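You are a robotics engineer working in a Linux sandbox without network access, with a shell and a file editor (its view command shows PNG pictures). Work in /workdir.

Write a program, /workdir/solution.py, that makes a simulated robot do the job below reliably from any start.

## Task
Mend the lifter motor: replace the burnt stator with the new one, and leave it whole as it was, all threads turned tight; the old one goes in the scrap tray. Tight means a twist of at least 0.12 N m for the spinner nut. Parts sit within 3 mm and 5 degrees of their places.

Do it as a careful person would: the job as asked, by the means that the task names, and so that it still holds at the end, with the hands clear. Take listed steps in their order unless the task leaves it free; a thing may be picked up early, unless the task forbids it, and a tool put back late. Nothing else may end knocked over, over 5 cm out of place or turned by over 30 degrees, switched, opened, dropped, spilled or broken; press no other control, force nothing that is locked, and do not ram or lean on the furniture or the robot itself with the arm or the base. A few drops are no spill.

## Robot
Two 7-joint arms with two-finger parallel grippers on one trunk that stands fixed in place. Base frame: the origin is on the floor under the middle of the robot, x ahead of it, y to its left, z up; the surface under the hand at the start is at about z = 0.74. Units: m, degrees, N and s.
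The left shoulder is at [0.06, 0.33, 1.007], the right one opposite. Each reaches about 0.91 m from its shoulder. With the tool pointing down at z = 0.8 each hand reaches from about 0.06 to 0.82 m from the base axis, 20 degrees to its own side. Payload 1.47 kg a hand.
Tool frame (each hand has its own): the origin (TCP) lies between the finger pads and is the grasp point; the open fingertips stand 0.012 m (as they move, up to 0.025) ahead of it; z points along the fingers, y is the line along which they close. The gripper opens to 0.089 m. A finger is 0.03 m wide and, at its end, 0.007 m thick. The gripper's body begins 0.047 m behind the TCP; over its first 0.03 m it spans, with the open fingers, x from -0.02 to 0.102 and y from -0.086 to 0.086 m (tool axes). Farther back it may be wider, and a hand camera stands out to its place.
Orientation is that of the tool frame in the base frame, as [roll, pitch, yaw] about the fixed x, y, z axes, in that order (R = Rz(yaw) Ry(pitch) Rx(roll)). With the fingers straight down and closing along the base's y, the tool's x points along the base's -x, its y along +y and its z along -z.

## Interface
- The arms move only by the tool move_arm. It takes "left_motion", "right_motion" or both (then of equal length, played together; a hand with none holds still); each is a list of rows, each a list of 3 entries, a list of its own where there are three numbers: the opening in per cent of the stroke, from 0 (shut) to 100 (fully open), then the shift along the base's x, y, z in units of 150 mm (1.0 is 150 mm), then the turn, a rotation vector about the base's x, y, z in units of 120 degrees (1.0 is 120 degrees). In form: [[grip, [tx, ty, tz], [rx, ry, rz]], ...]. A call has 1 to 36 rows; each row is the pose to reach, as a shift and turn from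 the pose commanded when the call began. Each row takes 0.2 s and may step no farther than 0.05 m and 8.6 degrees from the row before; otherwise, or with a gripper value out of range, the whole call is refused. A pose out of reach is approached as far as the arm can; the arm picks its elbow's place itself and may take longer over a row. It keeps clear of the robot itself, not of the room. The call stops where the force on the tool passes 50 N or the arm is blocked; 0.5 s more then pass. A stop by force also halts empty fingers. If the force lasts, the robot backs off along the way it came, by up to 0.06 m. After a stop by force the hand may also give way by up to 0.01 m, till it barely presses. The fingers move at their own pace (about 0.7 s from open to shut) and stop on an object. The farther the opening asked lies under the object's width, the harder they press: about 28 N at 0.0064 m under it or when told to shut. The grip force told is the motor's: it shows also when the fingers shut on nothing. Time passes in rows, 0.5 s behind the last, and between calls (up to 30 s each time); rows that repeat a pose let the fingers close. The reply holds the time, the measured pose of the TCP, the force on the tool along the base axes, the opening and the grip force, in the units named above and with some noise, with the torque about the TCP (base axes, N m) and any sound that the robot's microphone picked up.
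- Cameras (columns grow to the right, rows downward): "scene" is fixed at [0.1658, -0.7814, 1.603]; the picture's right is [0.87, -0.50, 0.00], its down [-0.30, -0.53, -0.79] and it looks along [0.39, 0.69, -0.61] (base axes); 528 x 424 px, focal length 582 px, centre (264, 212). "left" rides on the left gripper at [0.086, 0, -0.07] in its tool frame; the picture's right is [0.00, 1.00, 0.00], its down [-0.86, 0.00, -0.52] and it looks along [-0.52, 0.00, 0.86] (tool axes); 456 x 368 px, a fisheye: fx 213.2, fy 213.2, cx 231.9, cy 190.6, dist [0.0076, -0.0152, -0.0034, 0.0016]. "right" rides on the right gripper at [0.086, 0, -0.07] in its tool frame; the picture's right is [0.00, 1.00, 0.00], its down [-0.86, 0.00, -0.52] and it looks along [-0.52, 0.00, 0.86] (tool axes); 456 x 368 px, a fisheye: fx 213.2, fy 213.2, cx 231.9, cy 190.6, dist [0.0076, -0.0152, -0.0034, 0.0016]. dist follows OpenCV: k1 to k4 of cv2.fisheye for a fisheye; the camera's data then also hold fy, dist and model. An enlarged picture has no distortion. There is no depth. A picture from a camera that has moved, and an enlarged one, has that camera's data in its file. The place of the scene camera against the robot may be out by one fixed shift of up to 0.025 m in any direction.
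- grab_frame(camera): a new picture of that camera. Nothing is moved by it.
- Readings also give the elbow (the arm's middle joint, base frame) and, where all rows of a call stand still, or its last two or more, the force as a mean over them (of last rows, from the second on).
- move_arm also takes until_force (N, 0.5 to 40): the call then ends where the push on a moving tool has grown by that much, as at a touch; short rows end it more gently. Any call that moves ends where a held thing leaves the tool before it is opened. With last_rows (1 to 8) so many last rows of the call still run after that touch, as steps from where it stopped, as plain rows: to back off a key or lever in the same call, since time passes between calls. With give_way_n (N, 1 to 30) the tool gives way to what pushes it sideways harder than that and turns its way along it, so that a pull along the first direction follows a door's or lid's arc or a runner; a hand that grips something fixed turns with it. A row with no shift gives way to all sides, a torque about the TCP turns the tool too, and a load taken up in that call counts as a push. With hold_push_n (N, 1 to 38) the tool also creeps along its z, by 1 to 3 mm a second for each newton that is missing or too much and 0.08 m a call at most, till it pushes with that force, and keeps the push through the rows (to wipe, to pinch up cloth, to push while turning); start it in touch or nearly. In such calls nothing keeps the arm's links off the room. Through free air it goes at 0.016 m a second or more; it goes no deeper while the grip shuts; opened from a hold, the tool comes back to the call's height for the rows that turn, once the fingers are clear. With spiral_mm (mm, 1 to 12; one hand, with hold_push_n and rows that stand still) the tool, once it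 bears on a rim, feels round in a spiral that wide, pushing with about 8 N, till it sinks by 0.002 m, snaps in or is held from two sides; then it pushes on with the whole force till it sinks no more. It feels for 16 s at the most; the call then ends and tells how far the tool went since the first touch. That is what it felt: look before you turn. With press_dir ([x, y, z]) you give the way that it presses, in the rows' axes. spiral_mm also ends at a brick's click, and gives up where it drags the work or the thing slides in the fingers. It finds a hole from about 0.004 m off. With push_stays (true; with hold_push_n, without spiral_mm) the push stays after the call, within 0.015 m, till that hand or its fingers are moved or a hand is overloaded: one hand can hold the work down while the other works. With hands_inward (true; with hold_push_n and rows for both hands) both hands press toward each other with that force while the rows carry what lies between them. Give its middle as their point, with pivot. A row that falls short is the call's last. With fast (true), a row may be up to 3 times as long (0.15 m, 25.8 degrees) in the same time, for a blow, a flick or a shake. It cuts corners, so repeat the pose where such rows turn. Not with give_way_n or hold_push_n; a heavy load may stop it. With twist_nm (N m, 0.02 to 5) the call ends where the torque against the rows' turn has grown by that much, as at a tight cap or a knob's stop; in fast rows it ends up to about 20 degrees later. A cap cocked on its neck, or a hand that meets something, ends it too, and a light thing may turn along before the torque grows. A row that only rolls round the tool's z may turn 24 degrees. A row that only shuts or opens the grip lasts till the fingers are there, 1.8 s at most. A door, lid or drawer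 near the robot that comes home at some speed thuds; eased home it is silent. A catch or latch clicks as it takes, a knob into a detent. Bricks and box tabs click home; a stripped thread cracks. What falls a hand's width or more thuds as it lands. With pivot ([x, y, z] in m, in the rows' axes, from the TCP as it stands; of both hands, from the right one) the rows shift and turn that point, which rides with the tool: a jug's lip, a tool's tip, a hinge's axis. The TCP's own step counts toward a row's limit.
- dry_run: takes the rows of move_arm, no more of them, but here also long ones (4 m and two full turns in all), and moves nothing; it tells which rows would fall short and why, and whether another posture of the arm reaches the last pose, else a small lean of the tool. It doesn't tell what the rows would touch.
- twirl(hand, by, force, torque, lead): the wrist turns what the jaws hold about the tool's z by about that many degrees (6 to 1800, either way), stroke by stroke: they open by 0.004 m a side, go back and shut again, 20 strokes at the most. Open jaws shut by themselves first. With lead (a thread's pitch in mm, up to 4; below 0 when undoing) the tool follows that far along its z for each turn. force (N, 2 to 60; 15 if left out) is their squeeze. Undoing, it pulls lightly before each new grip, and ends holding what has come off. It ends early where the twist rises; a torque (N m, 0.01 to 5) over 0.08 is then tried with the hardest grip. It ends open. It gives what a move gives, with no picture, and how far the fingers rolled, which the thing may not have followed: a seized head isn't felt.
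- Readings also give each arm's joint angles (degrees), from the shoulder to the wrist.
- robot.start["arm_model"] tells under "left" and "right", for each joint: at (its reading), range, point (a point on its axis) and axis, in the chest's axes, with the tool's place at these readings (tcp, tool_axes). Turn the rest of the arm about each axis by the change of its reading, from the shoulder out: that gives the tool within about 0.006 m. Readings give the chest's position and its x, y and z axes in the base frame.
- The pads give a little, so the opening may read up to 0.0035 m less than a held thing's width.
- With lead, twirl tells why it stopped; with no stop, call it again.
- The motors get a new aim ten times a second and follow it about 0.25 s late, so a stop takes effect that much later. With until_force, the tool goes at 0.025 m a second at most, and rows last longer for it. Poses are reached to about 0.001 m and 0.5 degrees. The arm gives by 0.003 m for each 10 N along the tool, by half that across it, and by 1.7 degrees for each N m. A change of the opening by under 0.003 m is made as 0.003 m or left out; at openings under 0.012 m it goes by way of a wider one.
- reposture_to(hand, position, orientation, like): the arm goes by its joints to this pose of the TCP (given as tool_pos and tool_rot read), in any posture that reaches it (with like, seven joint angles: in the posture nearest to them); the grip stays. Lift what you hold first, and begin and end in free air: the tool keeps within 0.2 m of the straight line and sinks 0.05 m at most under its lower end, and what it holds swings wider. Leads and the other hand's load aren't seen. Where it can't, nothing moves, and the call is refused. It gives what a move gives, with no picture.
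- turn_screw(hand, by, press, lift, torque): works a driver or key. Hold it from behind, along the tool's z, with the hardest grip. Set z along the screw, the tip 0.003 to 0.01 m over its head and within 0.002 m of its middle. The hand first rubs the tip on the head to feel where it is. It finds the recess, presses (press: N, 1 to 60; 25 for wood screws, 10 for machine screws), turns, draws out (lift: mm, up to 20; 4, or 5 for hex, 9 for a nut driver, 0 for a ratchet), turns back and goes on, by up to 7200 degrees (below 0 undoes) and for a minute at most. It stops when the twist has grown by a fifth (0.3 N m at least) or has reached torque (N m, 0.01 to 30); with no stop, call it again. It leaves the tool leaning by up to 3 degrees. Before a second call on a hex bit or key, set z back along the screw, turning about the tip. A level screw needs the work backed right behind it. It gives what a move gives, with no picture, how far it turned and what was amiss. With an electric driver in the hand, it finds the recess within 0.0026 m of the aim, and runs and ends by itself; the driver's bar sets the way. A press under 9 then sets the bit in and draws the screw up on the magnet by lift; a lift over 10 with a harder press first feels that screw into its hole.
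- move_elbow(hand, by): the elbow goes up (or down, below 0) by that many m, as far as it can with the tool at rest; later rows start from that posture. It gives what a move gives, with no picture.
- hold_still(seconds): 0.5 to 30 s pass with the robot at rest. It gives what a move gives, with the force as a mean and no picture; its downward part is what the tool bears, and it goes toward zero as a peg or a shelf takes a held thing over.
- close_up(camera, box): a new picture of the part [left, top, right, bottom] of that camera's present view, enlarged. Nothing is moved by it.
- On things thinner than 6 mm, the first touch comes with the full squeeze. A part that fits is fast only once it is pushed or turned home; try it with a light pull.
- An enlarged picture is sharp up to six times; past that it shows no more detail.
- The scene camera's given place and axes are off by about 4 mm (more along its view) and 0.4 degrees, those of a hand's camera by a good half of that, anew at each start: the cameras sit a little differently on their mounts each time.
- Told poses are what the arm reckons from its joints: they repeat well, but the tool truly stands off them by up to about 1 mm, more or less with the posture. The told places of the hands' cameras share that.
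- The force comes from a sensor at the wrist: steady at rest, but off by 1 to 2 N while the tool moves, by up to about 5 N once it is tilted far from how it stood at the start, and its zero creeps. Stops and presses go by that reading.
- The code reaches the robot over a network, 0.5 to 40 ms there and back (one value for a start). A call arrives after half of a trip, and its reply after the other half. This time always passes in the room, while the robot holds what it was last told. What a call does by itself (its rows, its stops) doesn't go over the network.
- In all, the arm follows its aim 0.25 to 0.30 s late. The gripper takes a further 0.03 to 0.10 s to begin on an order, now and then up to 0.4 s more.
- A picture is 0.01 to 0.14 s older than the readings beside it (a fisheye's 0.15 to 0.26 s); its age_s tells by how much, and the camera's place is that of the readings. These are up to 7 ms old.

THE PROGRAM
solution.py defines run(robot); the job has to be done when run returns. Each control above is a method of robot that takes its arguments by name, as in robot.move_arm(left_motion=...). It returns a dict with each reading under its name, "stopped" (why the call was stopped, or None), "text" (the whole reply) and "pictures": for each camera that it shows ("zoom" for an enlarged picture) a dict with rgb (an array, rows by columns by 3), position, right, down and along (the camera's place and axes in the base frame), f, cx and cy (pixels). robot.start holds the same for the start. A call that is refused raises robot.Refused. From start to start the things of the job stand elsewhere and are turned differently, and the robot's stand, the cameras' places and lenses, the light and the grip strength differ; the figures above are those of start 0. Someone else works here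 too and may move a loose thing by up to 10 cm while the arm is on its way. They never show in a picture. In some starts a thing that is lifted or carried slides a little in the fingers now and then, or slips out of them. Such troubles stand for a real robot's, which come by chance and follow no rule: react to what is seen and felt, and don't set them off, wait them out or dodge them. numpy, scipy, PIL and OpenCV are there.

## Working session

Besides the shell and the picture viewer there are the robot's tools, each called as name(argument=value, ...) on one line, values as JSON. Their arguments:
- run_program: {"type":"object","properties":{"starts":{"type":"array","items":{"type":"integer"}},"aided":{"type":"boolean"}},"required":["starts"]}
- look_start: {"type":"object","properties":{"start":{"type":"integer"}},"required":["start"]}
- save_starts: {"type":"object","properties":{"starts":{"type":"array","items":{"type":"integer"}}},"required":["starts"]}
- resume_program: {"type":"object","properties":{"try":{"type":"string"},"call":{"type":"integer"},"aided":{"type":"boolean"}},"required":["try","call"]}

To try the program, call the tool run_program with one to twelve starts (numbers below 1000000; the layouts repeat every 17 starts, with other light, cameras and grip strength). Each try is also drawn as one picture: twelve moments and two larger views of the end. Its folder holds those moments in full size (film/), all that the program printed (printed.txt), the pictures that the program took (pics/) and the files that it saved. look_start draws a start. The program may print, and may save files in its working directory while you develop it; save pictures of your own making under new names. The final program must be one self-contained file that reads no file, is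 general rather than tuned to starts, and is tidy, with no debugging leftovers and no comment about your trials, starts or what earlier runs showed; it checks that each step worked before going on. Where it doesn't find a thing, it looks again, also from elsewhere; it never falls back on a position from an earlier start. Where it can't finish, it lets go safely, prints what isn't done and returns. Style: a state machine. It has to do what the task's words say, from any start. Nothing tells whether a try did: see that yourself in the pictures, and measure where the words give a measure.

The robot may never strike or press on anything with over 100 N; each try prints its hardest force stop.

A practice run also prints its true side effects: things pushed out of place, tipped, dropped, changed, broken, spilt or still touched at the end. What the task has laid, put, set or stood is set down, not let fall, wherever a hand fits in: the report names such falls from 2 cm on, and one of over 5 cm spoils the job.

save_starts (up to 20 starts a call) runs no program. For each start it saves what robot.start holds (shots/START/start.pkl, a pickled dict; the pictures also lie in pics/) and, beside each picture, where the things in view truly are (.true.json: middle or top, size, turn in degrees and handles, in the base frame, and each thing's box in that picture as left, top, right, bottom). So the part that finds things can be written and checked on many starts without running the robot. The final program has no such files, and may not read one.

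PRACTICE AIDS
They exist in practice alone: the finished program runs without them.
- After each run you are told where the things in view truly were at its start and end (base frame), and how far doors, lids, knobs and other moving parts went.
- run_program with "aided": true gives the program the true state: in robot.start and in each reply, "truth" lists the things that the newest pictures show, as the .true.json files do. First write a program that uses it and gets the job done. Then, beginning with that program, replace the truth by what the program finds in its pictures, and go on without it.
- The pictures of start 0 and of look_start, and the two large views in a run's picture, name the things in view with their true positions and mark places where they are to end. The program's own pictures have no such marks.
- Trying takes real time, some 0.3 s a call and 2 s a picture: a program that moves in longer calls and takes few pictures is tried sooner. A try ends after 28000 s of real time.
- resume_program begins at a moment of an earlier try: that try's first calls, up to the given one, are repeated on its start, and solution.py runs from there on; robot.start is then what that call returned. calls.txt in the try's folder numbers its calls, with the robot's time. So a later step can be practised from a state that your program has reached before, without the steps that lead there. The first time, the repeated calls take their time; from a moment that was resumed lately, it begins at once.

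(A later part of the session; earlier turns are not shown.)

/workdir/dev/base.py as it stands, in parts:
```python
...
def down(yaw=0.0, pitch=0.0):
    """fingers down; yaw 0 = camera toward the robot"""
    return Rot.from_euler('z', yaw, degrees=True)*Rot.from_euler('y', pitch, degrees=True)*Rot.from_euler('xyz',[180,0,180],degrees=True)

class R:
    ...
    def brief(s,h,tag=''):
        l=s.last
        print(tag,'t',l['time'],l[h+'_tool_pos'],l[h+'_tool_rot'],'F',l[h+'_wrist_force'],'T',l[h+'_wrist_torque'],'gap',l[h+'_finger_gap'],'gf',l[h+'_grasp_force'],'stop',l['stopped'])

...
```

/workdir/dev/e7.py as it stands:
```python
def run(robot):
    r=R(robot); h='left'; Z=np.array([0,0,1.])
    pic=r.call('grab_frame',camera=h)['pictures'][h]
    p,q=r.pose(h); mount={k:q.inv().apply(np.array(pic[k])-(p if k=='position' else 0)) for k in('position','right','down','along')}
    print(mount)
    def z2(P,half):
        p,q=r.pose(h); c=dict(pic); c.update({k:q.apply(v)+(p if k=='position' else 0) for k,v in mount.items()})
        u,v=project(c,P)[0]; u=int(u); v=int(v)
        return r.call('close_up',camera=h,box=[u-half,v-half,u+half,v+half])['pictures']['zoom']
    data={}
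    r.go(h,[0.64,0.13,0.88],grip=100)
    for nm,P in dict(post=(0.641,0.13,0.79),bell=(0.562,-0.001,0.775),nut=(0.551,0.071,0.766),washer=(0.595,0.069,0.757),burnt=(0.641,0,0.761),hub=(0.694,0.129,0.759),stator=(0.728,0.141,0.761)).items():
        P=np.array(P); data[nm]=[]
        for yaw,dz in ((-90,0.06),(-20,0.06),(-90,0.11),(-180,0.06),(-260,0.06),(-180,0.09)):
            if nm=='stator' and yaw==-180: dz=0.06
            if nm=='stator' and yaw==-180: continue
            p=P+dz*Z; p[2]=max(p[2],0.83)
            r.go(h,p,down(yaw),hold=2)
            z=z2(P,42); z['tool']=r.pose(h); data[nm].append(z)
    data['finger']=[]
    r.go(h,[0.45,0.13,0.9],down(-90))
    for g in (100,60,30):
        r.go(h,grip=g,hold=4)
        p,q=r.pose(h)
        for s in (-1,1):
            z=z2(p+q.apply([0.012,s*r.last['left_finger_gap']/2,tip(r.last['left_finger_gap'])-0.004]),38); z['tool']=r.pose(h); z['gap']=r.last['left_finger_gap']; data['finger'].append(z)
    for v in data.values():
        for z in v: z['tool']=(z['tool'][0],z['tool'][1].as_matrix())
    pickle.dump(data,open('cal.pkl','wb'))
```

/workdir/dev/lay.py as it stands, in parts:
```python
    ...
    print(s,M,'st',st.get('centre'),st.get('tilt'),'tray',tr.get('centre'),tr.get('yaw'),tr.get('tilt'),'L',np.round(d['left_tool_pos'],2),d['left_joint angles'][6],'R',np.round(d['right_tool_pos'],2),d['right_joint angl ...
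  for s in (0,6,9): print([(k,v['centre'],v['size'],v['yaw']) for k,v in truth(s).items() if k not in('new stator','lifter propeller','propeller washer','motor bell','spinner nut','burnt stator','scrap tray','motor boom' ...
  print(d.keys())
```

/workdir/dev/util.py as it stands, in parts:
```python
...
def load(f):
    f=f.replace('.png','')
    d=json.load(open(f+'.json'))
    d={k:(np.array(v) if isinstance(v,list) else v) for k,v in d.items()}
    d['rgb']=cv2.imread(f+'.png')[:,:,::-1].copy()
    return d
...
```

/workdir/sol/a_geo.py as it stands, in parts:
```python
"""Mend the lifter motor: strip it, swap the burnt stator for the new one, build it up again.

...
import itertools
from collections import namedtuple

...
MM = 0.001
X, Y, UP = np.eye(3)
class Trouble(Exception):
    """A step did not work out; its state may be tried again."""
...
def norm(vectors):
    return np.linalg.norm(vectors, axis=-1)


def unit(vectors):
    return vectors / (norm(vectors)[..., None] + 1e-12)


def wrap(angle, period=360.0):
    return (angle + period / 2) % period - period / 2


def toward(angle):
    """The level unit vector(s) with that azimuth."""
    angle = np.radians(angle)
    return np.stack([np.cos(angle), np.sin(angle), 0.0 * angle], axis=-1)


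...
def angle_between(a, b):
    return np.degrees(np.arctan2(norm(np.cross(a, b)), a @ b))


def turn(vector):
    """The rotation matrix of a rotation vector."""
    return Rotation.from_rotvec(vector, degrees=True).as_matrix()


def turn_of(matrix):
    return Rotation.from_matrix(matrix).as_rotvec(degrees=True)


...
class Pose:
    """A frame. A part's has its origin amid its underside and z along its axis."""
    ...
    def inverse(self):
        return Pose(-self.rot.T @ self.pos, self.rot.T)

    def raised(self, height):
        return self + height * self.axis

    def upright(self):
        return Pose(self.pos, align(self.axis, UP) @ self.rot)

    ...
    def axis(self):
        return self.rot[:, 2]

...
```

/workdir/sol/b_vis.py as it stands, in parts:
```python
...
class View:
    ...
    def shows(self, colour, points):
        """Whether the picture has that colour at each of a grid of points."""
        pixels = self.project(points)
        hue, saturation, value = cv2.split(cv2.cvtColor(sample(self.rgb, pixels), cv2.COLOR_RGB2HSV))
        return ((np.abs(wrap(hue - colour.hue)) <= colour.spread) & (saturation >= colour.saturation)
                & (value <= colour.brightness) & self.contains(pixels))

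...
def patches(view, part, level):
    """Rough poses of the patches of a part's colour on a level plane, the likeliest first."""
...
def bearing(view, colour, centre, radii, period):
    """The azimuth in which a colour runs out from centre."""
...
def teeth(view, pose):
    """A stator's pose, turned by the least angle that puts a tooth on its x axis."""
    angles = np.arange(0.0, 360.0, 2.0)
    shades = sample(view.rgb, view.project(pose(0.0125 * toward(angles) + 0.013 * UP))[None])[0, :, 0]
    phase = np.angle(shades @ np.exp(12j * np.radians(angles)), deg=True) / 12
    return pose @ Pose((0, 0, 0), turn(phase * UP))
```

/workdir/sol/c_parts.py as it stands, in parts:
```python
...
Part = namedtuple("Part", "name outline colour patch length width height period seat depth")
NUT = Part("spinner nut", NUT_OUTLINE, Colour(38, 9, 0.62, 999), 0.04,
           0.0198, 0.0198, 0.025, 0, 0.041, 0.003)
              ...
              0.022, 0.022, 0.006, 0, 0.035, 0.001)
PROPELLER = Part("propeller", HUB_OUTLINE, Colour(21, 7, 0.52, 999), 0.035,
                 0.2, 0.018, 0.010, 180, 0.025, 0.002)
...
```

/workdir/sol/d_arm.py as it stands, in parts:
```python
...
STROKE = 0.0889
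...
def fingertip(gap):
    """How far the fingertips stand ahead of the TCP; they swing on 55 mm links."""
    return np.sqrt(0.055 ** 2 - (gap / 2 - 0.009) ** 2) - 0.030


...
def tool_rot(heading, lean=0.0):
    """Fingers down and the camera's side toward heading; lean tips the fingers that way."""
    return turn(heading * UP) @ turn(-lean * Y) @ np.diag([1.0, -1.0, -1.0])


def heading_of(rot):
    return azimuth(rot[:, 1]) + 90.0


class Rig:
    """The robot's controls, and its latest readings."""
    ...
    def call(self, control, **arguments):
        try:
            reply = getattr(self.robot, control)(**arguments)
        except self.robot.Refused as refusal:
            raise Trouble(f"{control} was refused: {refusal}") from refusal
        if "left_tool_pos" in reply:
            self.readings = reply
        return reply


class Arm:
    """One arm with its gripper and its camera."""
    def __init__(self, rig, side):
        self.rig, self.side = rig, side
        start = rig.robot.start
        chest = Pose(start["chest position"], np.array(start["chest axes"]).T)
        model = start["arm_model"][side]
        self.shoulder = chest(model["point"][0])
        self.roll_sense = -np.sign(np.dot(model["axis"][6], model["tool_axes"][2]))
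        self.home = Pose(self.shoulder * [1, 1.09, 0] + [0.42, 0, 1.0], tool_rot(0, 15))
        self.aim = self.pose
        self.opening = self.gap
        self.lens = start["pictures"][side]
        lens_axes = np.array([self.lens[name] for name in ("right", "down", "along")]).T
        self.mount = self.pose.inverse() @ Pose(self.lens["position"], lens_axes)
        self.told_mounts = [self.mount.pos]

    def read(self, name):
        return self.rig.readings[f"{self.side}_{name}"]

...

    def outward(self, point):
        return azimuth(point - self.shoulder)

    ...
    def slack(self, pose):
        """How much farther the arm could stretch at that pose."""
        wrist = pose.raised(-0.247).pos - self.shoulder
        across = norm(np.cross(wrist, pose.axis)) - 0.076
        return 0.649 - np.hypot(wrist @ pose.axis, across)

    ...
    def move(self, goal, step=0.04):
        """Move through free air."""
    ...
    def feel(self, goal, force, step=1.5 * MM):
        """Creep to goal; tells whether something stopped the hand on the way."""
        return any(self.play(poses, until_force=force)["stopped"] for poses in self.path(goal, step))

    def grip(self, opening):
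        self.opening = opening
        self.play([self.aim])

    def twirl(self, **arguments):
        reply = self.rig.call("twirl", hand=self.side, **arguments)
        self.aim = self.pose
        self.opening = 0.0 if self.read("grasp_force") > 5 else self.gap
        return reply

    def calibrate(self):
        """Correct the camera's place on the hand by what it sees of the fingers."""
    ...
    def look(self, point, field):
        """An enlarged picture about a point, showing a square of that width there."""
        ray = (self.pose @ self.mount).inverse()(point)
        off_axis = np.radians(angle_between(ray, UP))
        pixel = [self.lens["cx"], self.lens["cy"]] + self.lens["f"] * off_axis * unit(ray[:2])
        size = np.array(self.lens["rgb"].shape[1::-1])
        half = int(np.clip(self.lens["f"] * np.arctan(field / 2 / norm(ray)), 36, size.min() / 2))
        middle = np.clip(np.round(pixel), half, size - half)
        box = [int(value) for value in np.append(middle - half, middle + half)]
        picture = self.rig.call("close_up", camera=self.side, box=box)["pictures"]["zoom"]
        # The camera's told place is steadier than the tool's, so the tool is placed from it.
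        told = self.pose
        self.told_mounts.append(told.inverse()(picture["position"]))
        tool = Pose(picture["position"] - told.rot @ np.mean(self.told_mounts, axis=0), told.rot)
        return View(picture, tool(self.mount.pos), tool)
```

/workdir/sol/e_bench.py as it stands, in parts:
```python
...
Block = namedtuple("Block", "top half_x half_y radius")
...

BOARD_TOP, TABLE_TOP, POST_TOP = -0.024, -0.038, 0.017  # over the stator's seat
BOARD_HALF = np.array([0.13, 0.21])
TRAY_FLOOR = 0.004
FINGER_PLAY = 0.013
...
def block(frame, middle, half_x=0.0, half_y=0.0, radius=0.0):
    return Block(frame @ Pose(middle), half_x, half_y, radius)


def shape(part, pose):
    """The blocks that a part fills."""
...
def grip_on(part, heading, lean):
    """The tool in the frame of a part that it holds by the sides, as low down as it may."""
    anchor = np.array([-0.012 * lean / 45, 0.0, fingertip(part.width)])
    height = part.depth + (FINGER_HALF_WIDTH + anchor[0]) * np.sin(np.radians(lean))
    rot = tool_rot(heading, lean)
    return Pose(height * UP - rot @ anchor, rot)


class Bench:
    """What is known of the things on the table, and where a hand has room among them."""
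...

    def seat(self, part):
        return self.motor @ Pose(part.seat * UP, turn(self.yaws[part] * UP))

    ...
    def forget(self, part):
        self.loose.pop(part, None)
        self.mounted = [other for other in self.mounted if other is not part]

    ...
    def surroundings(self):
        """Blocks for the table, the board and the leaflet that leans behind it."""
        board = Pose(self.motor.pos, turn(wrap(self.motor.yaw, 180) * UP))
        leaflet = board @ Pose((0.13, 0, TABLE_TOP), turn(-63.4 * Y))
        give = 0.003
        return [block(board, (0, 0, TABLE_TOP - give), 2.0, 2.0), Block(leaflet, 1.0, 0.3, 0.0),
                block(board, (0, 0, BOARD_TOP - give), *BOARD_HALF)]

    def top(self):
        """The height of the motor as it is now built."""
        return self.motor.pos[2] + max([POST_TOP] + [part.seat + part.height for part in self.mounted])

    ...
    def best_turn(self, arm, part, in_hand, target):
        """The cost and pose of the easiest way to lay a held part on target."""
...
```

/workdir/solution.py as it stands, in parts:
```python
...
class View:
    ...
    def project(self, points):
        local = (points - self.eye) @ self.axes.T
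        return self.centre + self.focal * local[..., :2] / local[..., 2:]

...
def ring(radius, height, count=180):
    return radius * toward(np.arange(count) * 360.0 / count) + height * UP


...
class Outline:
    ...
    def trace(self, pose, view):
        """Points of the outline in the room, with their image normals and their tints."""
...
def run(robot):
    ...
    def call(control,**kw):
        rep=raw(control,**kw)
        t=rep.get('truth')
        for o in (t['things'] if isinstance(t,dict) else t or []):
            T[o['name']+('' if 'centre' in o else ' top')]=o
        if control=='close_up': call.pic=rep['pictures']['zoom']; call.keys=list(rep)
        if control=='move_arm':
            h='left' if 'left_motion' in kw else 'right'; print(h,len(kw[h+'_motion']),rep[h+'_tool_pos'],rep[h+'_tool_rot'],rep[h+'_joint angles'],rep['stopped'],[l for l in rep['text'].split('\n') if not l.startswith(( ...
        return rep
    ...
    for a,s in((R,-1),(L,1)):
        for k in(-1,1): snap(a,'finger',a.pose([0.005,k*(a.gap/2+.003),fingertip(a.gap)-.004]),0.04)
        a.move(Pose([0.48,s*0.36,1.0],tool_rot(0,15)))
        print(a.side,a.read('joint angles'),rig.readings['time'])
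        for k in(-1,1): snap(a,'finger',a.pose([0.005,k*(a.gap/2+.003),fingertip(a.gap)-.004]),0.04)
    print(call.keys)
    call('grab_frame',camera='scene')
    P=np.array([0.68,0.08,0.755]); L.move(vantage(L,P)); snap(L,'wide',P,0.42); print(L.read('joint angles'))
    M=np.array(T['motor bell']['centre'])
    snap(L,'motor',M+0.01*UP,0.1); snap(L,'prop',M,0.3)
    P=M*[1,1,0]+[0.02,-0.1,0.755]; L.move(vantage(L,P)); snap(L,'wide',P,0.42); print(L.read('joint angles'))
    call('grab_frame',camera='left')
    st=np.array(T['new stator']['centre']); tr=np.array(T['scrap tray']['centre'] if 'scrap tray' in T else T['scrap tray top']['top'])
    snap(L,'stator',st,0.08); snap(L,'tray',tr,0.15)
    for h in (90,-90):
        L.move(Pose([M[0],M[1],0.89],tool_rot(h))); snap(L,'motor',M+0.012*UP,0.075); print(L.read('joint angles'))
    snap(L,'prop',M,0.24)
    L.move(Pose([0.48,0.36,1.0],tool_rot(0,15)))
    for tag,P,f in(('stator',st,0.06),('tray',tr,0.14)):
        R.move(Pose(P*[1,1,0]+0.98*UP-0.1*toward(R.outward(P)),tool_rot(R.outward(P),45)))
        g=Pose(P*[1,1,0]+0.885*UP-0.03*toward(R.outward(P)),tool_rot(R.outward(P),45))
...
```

```bash
cd /workdir; sed -i 's/^from collections import namedtuple/from collections import Counter, namedtuple\nfrom contextlib import suppress\nfrom enum import Enum/' sol/a_geo.py
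cat > sol/f_work.py <<'E'

# ----------------------------------------------------------------------------- the worker

# A part in a hand; pose is in the tool's frame.
Hold = namedtuple("Hold", "arm part pose")

SEARCH_POINTS = np.array([(0, 0, 0), (0, -0.17, 0), (0, 0.17, 0), (-0.17, 0, 0), (0, -0.32, 0),
                          (0, 0.32, 0), (-0.17, -0.25, 0), (-0.17, 0.25, 0)])
WORK_AREA = Pose((0.66, 0.05, 0.75))


def variants(part, pose, tilts=(0,)):
    """Guesses at a part's pose, tilted and turned about its middle."""
    middle = pose.raised(part.height / 2).pos
    return [Pose(middle, turn(tilt * toward(way)) @ pose.rot @ turn(yaw * UP)).raised(-part.height / 2)
            for tilt in tilts for way in (np.arange(0.0, 360.0, 40.0) if tilt else [0.0])
            for yaw in ((0, -20, 20) if part is BELL else (0,))]


class Worker:
    """Looks for parts, takes them up and lays them down."""

    def __init__(self, robot):
        self.rig = Rig(robot)
        self.arms = [Arm(self.rig, side) for side in ("left", "right")]
        self.bench = Bench()
        self.hold = None
        self.helper = None

    # --- moving

    def nearest(self, point):
        return min(self.arms, key=lambda arm: norm(point - arm.shoulder))

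    def above(self, pose):
        return self.bench.above(pose) if self.bench.motor else pose

    def travel(self, arm, goal):
        """Take a hand over everything to above goal, once the other one is out of the way."""
        for other in self.arms:
            if other not in (arm, self.helper) and goal is not arm.home:
                self.travel(other, other.home)
        arm.move(self.above(arm.aim))
        arm.move(self.above(goal))

    def lower(self, arm, goal):
        """Come down to goal, where nothing should be."""
        if arm.feel(goal, 6, step=4 * MM):
            raise Trouble(f"the {arm.side} hand was stopped on its way down")

    # --- looking

    def overlook(self, point):
        """A wide view of the table about a point, and the arm that took it."""
        arm = self.nearest(point)
        heading = arm.outward(point)
        vantage = Pose(point - 0.13 * toward(heading) + 0.23 * UP, tool_rot(heading, 25))
        while arm.slack(vantage) < 0.02:
            vantage += -0.01 * toward(heading)
        arm.opening = STROKE
        self.travel(arm, vantage)
        return arm, arm.look(point, 0.45)

    def sight(self, arm, part, guesses, radius, support=0.5):
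        """Measure a part that lies within radius of one of the guesses; None if it is not there."""
        middle = guesses[0].raised(part.height / 2).pos
        size = part.length if part is TRAY else np.hypot(part.width, part.height)
        view = arm.look(middle, size + 2 * radius + 0.01)
        spread = np.array([0.003, 0.003, 0.004, 6, 6, 8 if part in (BELL, TRAY) else 0])
        pose, found = match(part.outline, view, guesses, radius, spread)
        if found < support:
            return None
        if pose.tilt < 4:
            pose = pose.raised(part.height / 2).upright().raised(-part.height / 2)
        if part in (NEW, BURNT):
            return teeth(view, pose)
        return self.blades(arm, pose) if part is PROPELLER else pose

    def blades(self, arm, hub):
        """The propeller's pose, turned by the least angle that puts its tips on its x axis."""
        middle = hub.raised(PROPELLER.height / 2).pos
        tips = bearing(arm.look(middle, 0.24), PROPELLER.colour, middle, (0.07, 0.097), 180)
        return Pose(hub.pos, turn(wrap(tips - hub.yaw, 180) * UP) @ hub.rot)

    def candidates(self, view, part):
        """Rough poses of what may be the part, leaving out the pictures on the leaflet."""
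        board = self.bench.board()
        found = patches(view, part, board.pos[2] + min(part.height / 2, 0.012))
        return [Pose([*pose.pos[:2], board.pos[2]], pose.rot) for pose in found
                if board.inverse()(pose.pos)[0] < BOARD_HALF[0] + 0.015]

    def find(self, part):
        """Search the table for a loose part."""
        for point in self.bench.board()(SEARCH_POINTS):
            arm, view = self.overlook(point)
            for rough in self.candidates(view, part)[:3]:
                pose = self.sight(arm, part, variants(part, rough, (0, 18, 36)), 0.016)
                if pose:
                    self.bench.loose[part] = pose
                    return
        raise Trouble(f"the {part.name} is nowhere to be seen")

    def review(self, needed=()):
        """Look the board over, and search anew for what is no longer where it was."""
        bench = self.bench
        _, view = self.overlook(bench.board().pos)
        for part, pose in list(bench.loose.items()):
            middle = pose.raised(part.height / 2).pos
            if all(norm((rough.pos - middle)[:2]) > 0.015 for rough in patches(view, part, middle[2])):
                with suppress(Trouble):
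                    self.find(part)
        for part in needed:
            if part not in bench.mounted and part not in bench.loose:
                self.find(part)

    def find_motor(self):
        """Search for the bell; the board under it and the boom's dark end give the motor's yaw."""
        for point in WORK_AREA(SEARCH_POINTS):
            arm, view = self.overlook(point)
            for rough in patches(view, BELL, point[2] + 0.045)[:3]:
                guesses = variants(BELL, Pose(rough.pos - 0.015 * UP))
                bell = self.sight(arm, BELL, guesses, 0.02, support=0.3)
                if bell is None:
                    continue
                seat = bell.raised(-BELL.seat).pos
                _, view = self.overlook(seat + BOARD_TOP * UP)
                guesses = [Pose(seat, turn(yaw * UP)) for yaw in range(0, 180, 6)]
                board = match(BOARD_OUTLINE, view, guesses, 0.008, np.array([0.003] * 3 + [0, 0, 8]))
                if board.support > 0.25:
                    ends = [Pose(seat, turn(flip * UP) @ board.pose.rot) for flip in (0, 180)]
                    dark = ring(0.008, 0.0)[None] + 0.125 * Y
                    self.bench.motor = max(ends, key=lambda end: view.shows(BURNT.colour, end(dark)).sum())
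                    return
        raise Trouble("the motor is nowhere to be seen")

    def measure_motor(self, arm):
        """Measure the motor's axis by the best mark that it now shows."""
        bench = self.bench
        part = next((part for part in (BELL, NEW, BURNT) if part in bench.mounted), None)
        outline, guesses = POST_OUTLINE, [bench.motor]
        if part:
            outline, guesses = part.outline, variants(part, bench.seat(part))
        view = arm.look(bench.motor.pos + 0.015 * UP, 0.075)
        spread = np.array([0.003, 0.003, 0.003, 1, 1, 8 if part is BELL else 0])
        pose, support = match(outline, view, guesses, 0.012, spread)
        if support < 0.3:
            raise Trouble("the motor is not where it was")
        bench.motor = Pose(pose.raised(-part.seat if part else 0.0).pos, bench.motor.rot)
        if part:
            bench.yaws[part] = (pose if part is BELL else teeth(view, pose)).yaw - bench.motor.yaw

    def measure(self, arm, part):
        """Measure a part that the hand is about to take, or to lay something in."""
        bench = self.bench
        expected = bench.pose(part)
        if part in bench.mounted:
            self.measure_motor(arm)
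            if part is PROPELLER:
                bench.yaws[part] = self.blades(arm, bench.seat(part)).yaw - bench.motor.yaw
            return bench.seat(part)
        pose = self.sight(arm, part, variants(part, expected), 0.012)
        if pose is None:
            bench.forget(part)
            raise Trouble(f"the {part.name} is no longer where it was")
        bench.loose[part] = pose
        if norm(turn_of(pose.rot @ expected.rot.T)) > 20:
            raise Trouble(f"the {part.name} lies otherwise than it seemed")
        return pose

    def measure_hold(self):
        """Measure how the part sits in the fingers, where it may have slid."""
        self.check_hold()
        arm, part, pose = self.hold
        middle = pose.raised(part.height / 2).pos
        view = arm.look(arm.pose(middle), np.hypot(part.width, part.height) + 0.02)
        guesses = [view.tool @ Pose(middle, turn(pitch * Y) @ pose.rot).raised(-part.height / 2)
                   for pitch in (0, -10, 10)]
        spread = np.array([0.003, 0.001, 0.002, 0, 6, 0])
        fit = match(part.outline, view, guesses, 0.006, spread, view.tool.rot)
        if fit.support < 0.35:
            raise Trouble(f"the {part.name} sits badly in the fingers")
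        self.hold = Hold(arm, part, view.tool.inverse() @ fit.pose)

    # --- handling

    def reach(self, part, plan):
        """Bring the open fingers to both sides of a part."""
        arm = plan.arm
        tool = self.bench.pose(part) @ plan.grip
        arm.opening = part.width + FINGER_PLAY
        self.travel(arm, tool + 0.035 * UP)
        tool = self.measure(arm, part) @ plan.grip
        way = unit(UP - tool.rot[2, 1] * tool.rot[:, 1])
        arm.move(tool + way * (arm.aim.pos[2] - tool.pos[2]) / way[2])
        if part in self.bench.loose:
            self.lower(arm, tool + 0.03 * way)
            tool = self.measure(arm, part) @ plan.grip
            arm.move(tool + 0.03 * way)
        if arm.feel(tool, 4, step=2.5 * MM) and (arm.pose.pos - tool.pos) @ way > 2.5 * MM:
            raise Trouble(f"the fingers did not get down beside the {part.name}")

    def grasp(self, arm, part):
        """Shut the fingers on a part."""
        pose = self.bench.pose(part)
        arm.grip(0.0)
        if not arm.holds(part.width):
            raise Trouble(f"the fingers did not get hold of the {part.name}")
        return Hold(arm, part, arm.aim.inverse() @ pose + 0 * Y)

    def lift(self, hold):
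        """Lift a gripped part clear of where it was."""
        arm, part, _ = hold
        stuck = part in self.bench.mounted and arm.feel(self.above(arm.aim), 8, step=4 * MM)
        if stuck and arm.holds(part.width):
            raise Trouble(f"the {part.name} sticks to the motor")
        self.bench.forget(part)
        self.hold = hold
        self.check_hold()
        arm.move(self.above(arm.aim))
        self.measure_hold()

    def take(self, part, plan):
        if plan is None:
            raise Trouble(f"no hand has room to take the {part.name}")
        self.reach(part, plan)
        self.lift(self.grasp(plan.arm, part))

    def check_hold(self):
        arm, part, _ = self.hold
        if not arm.holds(part.width):
            self.hold = None
            raise Trouble(f"the {part.name} slipped out of the fingers")

    def tool_for(self, target):
        """The tool pose that has the held part at target."""
        return target @ self.hold.pose.inverse()

    def stand_back(self, target, back, aside):
        """Hover off target, so that the camera sees it past the held part."""
        arm, tool = self.hold.arm, self.tool_for(target)
        side = tool.rot[:, 1] * np.sign(tool.rot[:, 1] @ (arm.shoulder - tool.pos))
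        self.travel(arm, tool + (aside * side - back * toward(heading_of(tool.rot))))

    def release(self):
        """Open the fingers and lift them; tells where the part was left."""
        arm, part, pose = self.hold
        left = arm.pose @ pose
        arm.grip(part.width + FINGER_PLAY)
        self.hold = None
        return left

    def set_down(self, target):
        """Lower the held part until it is felt to stand on something, and let it go."""
        arm, part, _ = self.hold
        self.travel(arm, self.tool_for(target))
        self.lower(arm, self.tool_for(target) + 0.022 * UP)
        self.measure_hold()
        touched = arm.feel(self.tool_for(target) + -0.01 * UP, 3)
        self.check_hold()
        if not touched or arm.pose.pos[2] > self.tool_for(target).pos[2] + 0.007:
            raise Trouble(f"the {part.name} did not come down where it should")
        self.bench.loose[part] = self.release()
        arm.move(self.above(arm.aim))

    def park(self):
        """Lay the held part on a free place of the board."""
        arm, part, pose = self.hold
        spots = self.bench.spots(part, self.nearest(self.bench.motor.pos))
        for batch in np.array_split(np.array(spots[::2], object), len(spots) // 12 + 1):
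            options = [self.bench.best_turn(arm, part, pose, spot) for spot in batch]
            cost, target = min(options, key=lambda option: option[0], default=(np.inf, None))
            if np.isfinite(cost):
                return self.set_down(target)
        raise Trouble(f"there is no room to lay the {part.name} down")
E
cat > sol/g_job.py <<'E'

# ----------------------------------------------------------------------------- the job

class State(Enum):
    SURVEY = "find the motor, the new stator and the tray"
    UNSCREW = "unscrew the {}"
    LIFT_OFF = "lift off the {}"
    PULL_OFF = "pull off the {}"
    SCRAP = "lay the {} in the scrap tray"
    FIT = "fit the {}"
    TIGHTEN = "tighten the {}"
    INSPECT = "inspect the motor"
    DONE = "done"


ATTEMPTS = 6
LEANS = (0, 15, 30, 45)
THREAD_PITCH = 1.0
THREAD_LENGTH = 0.0062
TIGHTENING_TORQUE = 0.18
NUDGES = MM * np.array([(0, 0, 0), (1.2, 0, 0), (-1.2, 0, 0), (0, 1.2, 0), (0, -1.2, 0),
                        (2.4, 0, 0), (-2.4, 0, 0)])


class Job(Worker):
    """The state machine. What is known of the bench decides which state comes next."""

    def __init__(self, robot):
        super().__init__(robot)
        self.done = set()
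        self.handlers = {State.SURVEY: self.survey, State.UNSCREW: self.unscrew,
                         State.LIFT_OFF: self.lift_off, State.PULL_OFF: self.pull_off,
                         State.SCRAP: self.scrap, State.FIT: self.fit,
                         State.TIGHTEN: self.tighten, State.INSPECT: self.inspect}

    def due(self):
        """The next state, and the part that it is about."""
        mounted = self.bench.mounted
        if State.SURVEY not in self.done:
            return State.SURVEY, TRAY
        if BURNT in mounted[:-1]:
            return {NUT: State.UNSCREW, BELL: State.PULL_OFF}.get(mounted[-1], State.LIFT_OFF), mounted[-1]
        if State.SCRAP not in self.done:
            return State.SCRAP, BURNT
        if len(mounted) < len(NEW_BUILD):
            return State.FIT, NEW_BUILD[len(mounted)]
        return next((state for state in (State.TIGHTEN, State.INSPECT) if state not in self.done),
                    State.DONE), NUT

    def run(self):
        setbacks = Counter()
        state, part = self.due()
        while state is not State.DONE and setbacks[state, part] < ATTEMPTS:
            try:
                self.handlers[state](part)
            except Trouble as trouble:
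                print(f"Setback while trying to {state.value.format(part.name)}: {trouble}.")
                setbacks[state, part] += 1
                self.recover()
            state, part = self.due()
        for arm in self.arms:
            with suppress(Trouble):
                self.travel(arm, arm.home)
        if state is State.DONE:
            print("The motor is mended, and the burnt stator lies in the scrap tray.")
        else:
            print(f"Not done: could not {state.value.format(part.name)}, nor do what follows.")

    def recover(self):
        """Free the hands: lift them clear, and lay down what is still held."""
        with suppress(Trouble):
            if self.hold:
                self.check_hold()
        for arm in sorted(self.arms, key=lambda arm: arm is self.helper):
            with suppress(Trouble):
                if not (self.hold and self.hold.arm is arm) and arm.opening < arm.gap - 3 * MM:
                    arm.grip(arm.gap + FINGER_PLAY)
                arm.move(self.above(arm.aim))
        self.helper = None
        for _ in range(3):
            if self.hold:
                with suppress(Trouble):
                    self.park()

    # --- the states

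    def survey(self, _):
        for arm in self.arms:
            self.travel(arm, arm.home)
            arm.calibrate()
        self.find_motor()
        arm = self.nearest(self.bench.motor.pos)
        self.travel(arm, self.bench.seat(NUT) @ grip_on(NUT, arm.outward(self.bench.motor.pos), 0))
        self.bench.yaws[PROPELLER] = 90.0
        self.measure(arm, PROPELLER)
        self.review(needed=[TRAY, NEW])
        self.done.add(State.SURVEY)

    def unscrew(self, nut):
        self.review()
        plan = self.bench.plan(nut, self.arms, [0])
        self.reach(nut, plan)
        arm = plan.arm
        for _ in range(3):
            reply = arm.twirl(by=-1800, force=30, lead=-THREAD_PITCH)
            if arm.holds(nut.width):
                arm.grip(0.0)
                self.lift(Hold(arm, nut, plan.grip.inverse()))
                return self.park()
        raise Trouble("it does not come off its thread")

    def lift_off(self, part):
        self.review()
        self.take(part, self.bench.plan(part, self.arms, LEANS))
        self.park()

    def pull_off(self, bell):
        """The bell is snapped on and the boom lies loose, so the other hand holds the boom down."""
        self.review()
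        bench = self.bench
        helper = self.nearest(bench.motor(Y))
        puller = next(arm for arm in self.arms if arm is not helper)
        rot = turn(-30 * bench.motor.rot[:, 0]) @ tool_rot(bench.board().yaw)
        press = Pose((0, 0.072, -0.002), bench.motor.rot.T @ rot).raised(-fingertip(0.0))
        helper.opening = STROKE
        self.travel(helper, bench.motor @ press)
        self.measure_motor(helper)
        helper.grip(0.0)
        helper.move(self.above(bench.motor @ press))
        self.lower(helper, bench.motor @ press + 0.008 * UP)
        if not helper.feel(bench.motor @ press + -0.006 * UP, 4):
            raise Trouble("the boom is not felt")
        helper.move(helper.aim + -2.5 * MM * UP)
        self.helper = helper
        plan = bench.plan(bell, [puller], [45])
        self.reach(bell, plan)
        hold = self.grasp(puller, bell)
        if puller.feel(puller.aim + 0.016 * UP, 35, step=1.2 * MM):
            raise Trouble("it does not come off")
        self.lift(hold)
        self.helper = None
        helper.move(helper.aim + 0.06 * (UP + 0.6 * bench.motor.rot[:, 1]))
        self.park()

    def scrap(self, stator):
        bench = self.bench
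        self.review(needed=[TRAY, stator])
        plan = bench.plan(stator, self.arms, LEANS, bench.loose[TRAY].raised(TRAY_FLOOR))
        if plan is None:
            return self.lift_off(stator)
        self.take(stator, plan)
        self.stand_back(bench.loose[TRAY].raised(TRAY_FLOOR) @ Pose((0, 0, 0), turn(plan.turn * UP)), 0.05, 0.0)
        floor = self.measure(plan.arm, TRAY).raised(TRAY_FLOOR)
        cost, target = bench.best_turn(*self.hold, floor)
        if not np.isfinite(cost):
            raise Trouble("the hand has no room in the tray")
        self.set_down(target)
        bench.forget(stator)
        self.done.add(State.SCRAP)

    def fit(self, part):
        bench = self.bench
        self.review(needed=[part])
        if part is NEW:
            bench.yaws[NEW] = bench.yaws[BURNT]
        leans = {NUT: [0], BELL: [0, 15]}.get(part, LEANS)
        period = {NUT: 15, NEW: 30}.get(part, 360)
        plan = bench.plan(part, self.arms, leans, bench.seat(part), period)
        if plan is None:
            return self.lift_off(part)
        self.take(part, plan)
        arm = plan.arm
        bench.yaws[part] += plan.turn
        self.stand_back(bench.seat(part), 0.02, 0.04)
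        self.measure_motor(arm)
        self.slide_on()
        if part is BELL:
            self.snap_on()
        if part is NUT:
            self.start_thread()
        self.release()
        bench.mounted.append(part)
        arm.move(self.above(arm.aim))

    def slide_on(self):
        """Lower the held part over the post or shaft, feeling round if it lands on the top."""
        bench = self.bench
        arm, part, _ = self.hold
        seat = bench.seat(part)
        entry = bench.top() - seat.pos[2]
        arm.move(self.above(self.tool_for(seat)))
        self.measure_hold()
        tool = self.tool_for(seat)
        ahead = turn(heading_of(tool.rot) * UP)
        arm.move(tool + (entry + 0.005) * UP)
        for nudge in NUDGES @ ahead.T:
            arm.move(tool + nudge + (entry + 0.003) * UP)
            touched = arm.feel(tool + nudge + -0.004 * UP, 4, step=1.2 * MM)
            self.check_hold()
            short = arm.pose.pos[2] - tool.pos[2]
            if touched and (short < 0.004 or part is NUT):
                return
            arm.move(Pose([*arm.aim.pos[:2], tool.pos[2] + entry + 0.003], tool.rot))
        raise Trouble("it does not slide on")

    def snap_on(self):
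        arm = self.hold.arm
        before = arm.pose.pos[2]
        arm.feel(arm.aim + -0.012 * UP, 22, step=1.2 * MM)

    def start_thread(self):
        arm = self.hold.arm
        raise SystemExit

    def tighten(self, nut):
        self.done.add(State.TIGHTEN)

    def inspect(self, _):
        self.done.add(State.INSPECT)


def run(robot):
    Job(robot).run()
E
python - <<'E'
s=open('/workdir/sol/e_bench.py').read()
s=s.replace('''    def seat(self''','''    def board(self):
        """The middle of the board's top; its x points away from the robot."""
        return Pose(self.motor.pos + BOARD_TOP * UP, turn(wrap(self.motor.yaw, 180) * UP))

    def seat(self''')
a=s.index('        board = Pose(self.motor.pos, turn(wrap'); b=s.index('    def top(self)')
s=s[:a]+'''        board, give = self.board(), 0.003
        leaflet = board @ Pose((BOARD_HALF[0], 0, -BOARD_THICKNESS), turn(-63.4 * Y))
        return [block(board, (0, 0, -BOARD_THICKNESS - give), 2.0, 2.0),
                block(board, (0, 0, -give), *BOARD_HALF), Block(leaflet, 1.0, 0.3, 0.0)]

'''+s[b:]
s=s.replace("BOARD_TOP, TABLE_TOP, POST_TOP = -0.024, -0.038, 0.017  # over the stator's seat\nBOARD_HALF = np.array([0.13, 0.21])","BOARD_TOP, POST_TOP = -0.024, 0.017  # over the stator's seat\nBOARD_HALF, BOARD_THICKNESS = np.array([0.13, 0.21]), 0.014")
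open('/workdir/sol/e_bench.py','w').write(s)
s=open('/workdir/sol/d_arm.py').read()
s=s.replace('''    def outward(self''','''    def holds(self, width):
        return self.opening == 0 and -3.5 * MM < self.gap - width < 2.5 * MM

    def outward(self''')
open('/workdir/sol/d_arm.py','w').write(s)
E
cat > dev/dbg.py <<'E'


# ---- DEV ONLY
import pickle as _pk, base64 as _b64, sys as _sys, traceback as _tb, builtins as _bi
np.set_printoptions(precision=4,suppress=True,linewidth=200)
_log=open('log.txt','w'); _N=[0]; _T={}; _FITS=[]; _SNAP={}
def log(*a): _log.write(' '.join(map(str,a))+'\n'); _log.flush()
def print(*a): log('PRINT',*a); _bi.print(*a)
_PARTS={p.name:p for p in OLD_BUILD+[NEW,TRAY]}
_TN={'spinner nut':'spinner nut','washer':'propeller washer','propeller':'lifter propeller','bell':'motor bell','burnt stator':'burnt stator','new stator':'new stator','scrap tray':'scrap tray'}
_ON={id(p.outline):p.name for p in _PARTS.values()}; _ON[id(POST_OUTLINE)]='post'; _ON[id(BOARD_OUTLINE)]='board'
_call=Rig.call
def _c(self,control,**kw):
    _N[0]+=1
    try: rep=_call(self,control,**kw)
    except Trouble as e: log(_N[0],'REFUSED',e); raise
    t=rep.get('truth')
    for o in (t['things'] if isinstance(t,dict) else t or []):
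        if 'centre' in o: _T[o['name']]=o
    if control=='close_up': _c.pic=rep['pictures']['zoom']; return rep
    h=kw.get('hand') or ('left' if 'left_motion' in kw else 'right')
    if h+'_tool_pos' in rep:
        extra=[l[:150] for l in rep['text'].split('\n') if not l.startswith(('left_','right_','chest','time','stopped')) or 'mean' in l and l.startswith(h)]
        f=_sys._getframe(1); names=[]
        while f and len(names)<3:
            if f.f_code.co_name not in('play','<genexpr>','_h','run'): names.append(f.f_code.co_name)
            f=f.f_back
        log(' ',_N[0],'<'.join(names),h[0].upper(),len(kw.get(h+'_motion',[])),rep[h+'_tool_pos'],rep[h+'_tool_rot'],'J7',rep[h+'_joint angles'][6],'F',rep[h+'_wrist_force'],'g',rep[h+'_finger_gap'],{k:v for k,v in kw.items() if 'motion' not in k and k!='hand'} or '',('STOP '+rep['stopped'][:(60 if 'as much as was asked' in rep['stopped'] else 300)]) if rep['stopped'] else '',extra or '')
    return rep
Rig.call=_c
_match=match
def match(outline,view,guesses,*a,**k):
    fit=_match(outline,view,guesses,*a,**k); nm=_ON.get(id(outline),'finger'); p=fit.pose; s=''
    if nm in _PARTS and _TN[nm] in _T:
        o=_T[_TN[nm]]; s='err %s true tilt %s yaw %s'%(np.round((p.raised(_PARTS[nm].height/2).pos-o['centre'])/MM,1),o['tilt'],o['yaw'])
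    log(' ',_N[0],'FIT',_sys._getframe(1).f_code.co_name,nm,'%.2f'%fit.support,p.pos,'tilt %.1f yaw %.1f'%(p.tilt,p.yaw),'moved',np.round((p.pos-guesses[0].pos)/MM,1),s)
    im=np.clip(view.rgb[:,:,::-1],0,255).astype(np.uint8).copy()
    for u,w in view.project(outline.trace(p,view)[0]):
        if abs(u)<2000 and abs(w)<2000: cv2.circle(im,(int(round(u)),int(round(w))),1,(0,255,0),-1)
    cv2.putText(im,'%d %s %.2f'%(_N[0],nm,fit.support),(3,18),0,0.65,(0,255,255),2); cv2.imwrite('fit_%03d.jpg'%_N[0],im)
    _FITS.append(dict(n=_N[0],name=nm,eye=view.eye,tool=(view.tool.pos,view.tool.rot),pose=(p.pos,p.rot),truth=dict(_T),by=_sys._getframe(1).f_code.co_name))
    return fit
def _dump(j):
    b=j.bench; P=lambda p:(p.pos,p.rot)
    return dict(motor=b.motor and P(b.motor),mounted=[p.name for p in b.mounted],loose={p.name:P(v) for p,v in b.loose.items()},yaws={p.name:v for p,v in b.yaws.items()},done=[s.name for s in j.done],
        arms=[dict(mount=P(a.mount),told=a.told_mounts,opening=a.opening,aim=P(a.aim),lens={k:(v if k!='rgb' else np.zeros(v.shape[:2]+(0,))) for k,v in a.lens.items()}) for a in j.arms],
        start={k:j.rig.robot.start[k] for k in('arm_model','chest position','chest axes')},n=_N[0])
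def run(robot):
    S=_pk.loads(_b64.b64decode(_RESUME)) if _RESUME else None
    if S:
        robot.start.update(S['start']); robot.start['pictures']={s:a['lens'] for s,a in zip(('left','right'),S['arms'])}; _N[0]=S['n']
    j=Job(robot)
    if S:
        b=j.bench; b.motor=Pose(*S['motor']); b.mounted=[_PARTS[n] for n in S['mounted']]; b.loose={_PARTS[n]:Pose(*v) for n,v in S['loose'].items()}
        b.yaws={_PARTS[n]:v for n,v in S['yaws'].items()}; j.done={State[n] for n in S['done']}
        for a,d in zip(j.arms,S['arms']): a.mount=Pose(*d['mount']); a.told_mounts=d['told']; a.opening=d['opening']; a.aim=Pose(*d['aim'])
    def wrapped(state,fn):
        def _h(part):
            _SNAP[_N[0]]=_dump(j); log('STATE',_N[0],state.name,part.name,'t',j.rig.readings['time'])
            return fn(part)
        return _h
    j.handlers={s:wrapped(s,f) for s,f in j.handlers.items()}
    _plan=Bench.plan
    def plan(self,part,*a,**k):
        p=_plan(self,part,*a,**k); log('  PLAN',part.name,p and (round(p.cost,1),p.arm.side,'head',round(heading_of((self.pose(part)@p.grip).rot)),'lean',round(angle_between(p.grip.axis,-UP)),'turn',p.turn)); return p
    Bench.plan=plan
    try: _EXPERIMENT(j) if _EXPERIMENT else j.run()
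    except BaseException: print(_tb.format_exc()[-1500:])
    log('END',_N[0],j.rig.readings['time'])
    _pk.dump((_SNAP,_FITS),open('dbg.pkl','wb'))
_RESUME=None; _EXPERIMENT=None
E
cat > dev/build.py <<'E'
# build.py [clean] | [RUN N] [exp.py]
import sys,glob,pickle,base64
s=''.join(open(f).read() for f in sorted(glob.glob('/workdir/sol/?_*.py')))
a=sys.argv[1:]
if a!=['clean']:
    s+=open('/workdir/dev/dbg.py').read()
    if a and not a[0].endswith('.py'):
        snap=pickle.load(open(glob.glob('/workdir/runs/%s*/dbg.pkl'%a[0])[0],'rb'))[0][int(a[1])]
        s+='_RESUME=%r\n'%base64.b64encode(pickle.dumps(snap))
    if a and a[-1].endswith('.py'): s+=open(a[-1]).read()
open('/workdir/solution.py','w').write(s); compile(s,'s','exec'); print(len(s.split('\n')),'lines')
E
python dev/build.py; python -m pyflakes solution.py 2>&1 | head
```

```text
1330 lines
python3.13: No module named pyflakes
```

run_program(starts=[6], aided=true)

```text
start 6: the program ran to its end; ended at 128 s after 66 calls; force stops 0; side effects: mt boom was pushed out of place; picture: runs/015_start6/film.png
truly, at the start (base frame, m): new stator middle [0.723, 0.141, 0.761], turned 149.0 degrees; lifter propeller middle [0.64, 0.13, 0.808], turned -90.0 degrees; propeller washer middle [0.64, 0.13, 0.816], turned -90.0 degrees; motor bell middle [0.64, 0.13, 0.804], turned -90.0 degrees; spinner nut middle [0.64, 0.13, 0.832], turned -90.0 degrees; burnt stator middle [0.64, 0.13, 0.785], turned -90.0 degrees; scrap tray top [0.67, -0.109, 0.753], turned 133.0 degrees; motor boom middle [0.64, 0.195, 0.774], turned -90.0 degrees; motor repair board middle [0.64, 0.13, 0.755], turned -90.0 degrees; scrap tray middle [0.67, -0.111, 0.761], turned 133.0 degrees
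truly, at the end (base frame, m): new stator middle [0.723, 0.141, 0.761], turned 149.0 degrees; lifter propeller middle [0.582, 0.081, 0.808], turned -45.0 degrees; propeller washer middle [0.582, 0.082, 0.816], turned -45.0 degrees; motor bell middle [0.583, 0.081, 0.804], turned -45.0 degrees; spinner nut middle [0.582, 0.082, 0.834], turned 134.0 degrees; burnt stator middle [0.583, 0.081, 0.785], turned -45.0 degrees; scrap tray top [0.67, -0.11, 0.753], turned 133.0 degrees; orange crew t-shirt middle [0.398, -0.45, 0.77], its own corners (two of the hem, then the upper outer ends) [[0.321, -0.429, 0.742], [0.387, -0.479, 0.745], [0.386, -0.536, 0.741], [0.343, -0.361, 0.741]], the middle of its top edge [0.497, -0.475, 0.749], 18% lying open; motor boom middle [0.537, 0.127, 0.773], turned -45.0 degrees; motor repair board middle [0.64, 0.13, 0.755], turned -90.0 degrees; scrap tray middle [0.67, -0.111, 0.761], turned 133.0 degrees
Setback while trying to unscrew the spinner nut: the left hand was stopped on its way down.
Setback while trying to lift off the washer: the motor is not where it was.
Setback while trying to lift off the washer: the motor is not where it was.
Setback while trying to lift off the washer: the motor is not where it was.
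Setback while trying to lift off the washer: the motor is not where it was.
Setback while trying to lift off the washer: the motor is not where it was.
Setback while trying to lift off the washer: the motor is not where it was.
Not done: could not lift off the washer, nor do what follows.
```

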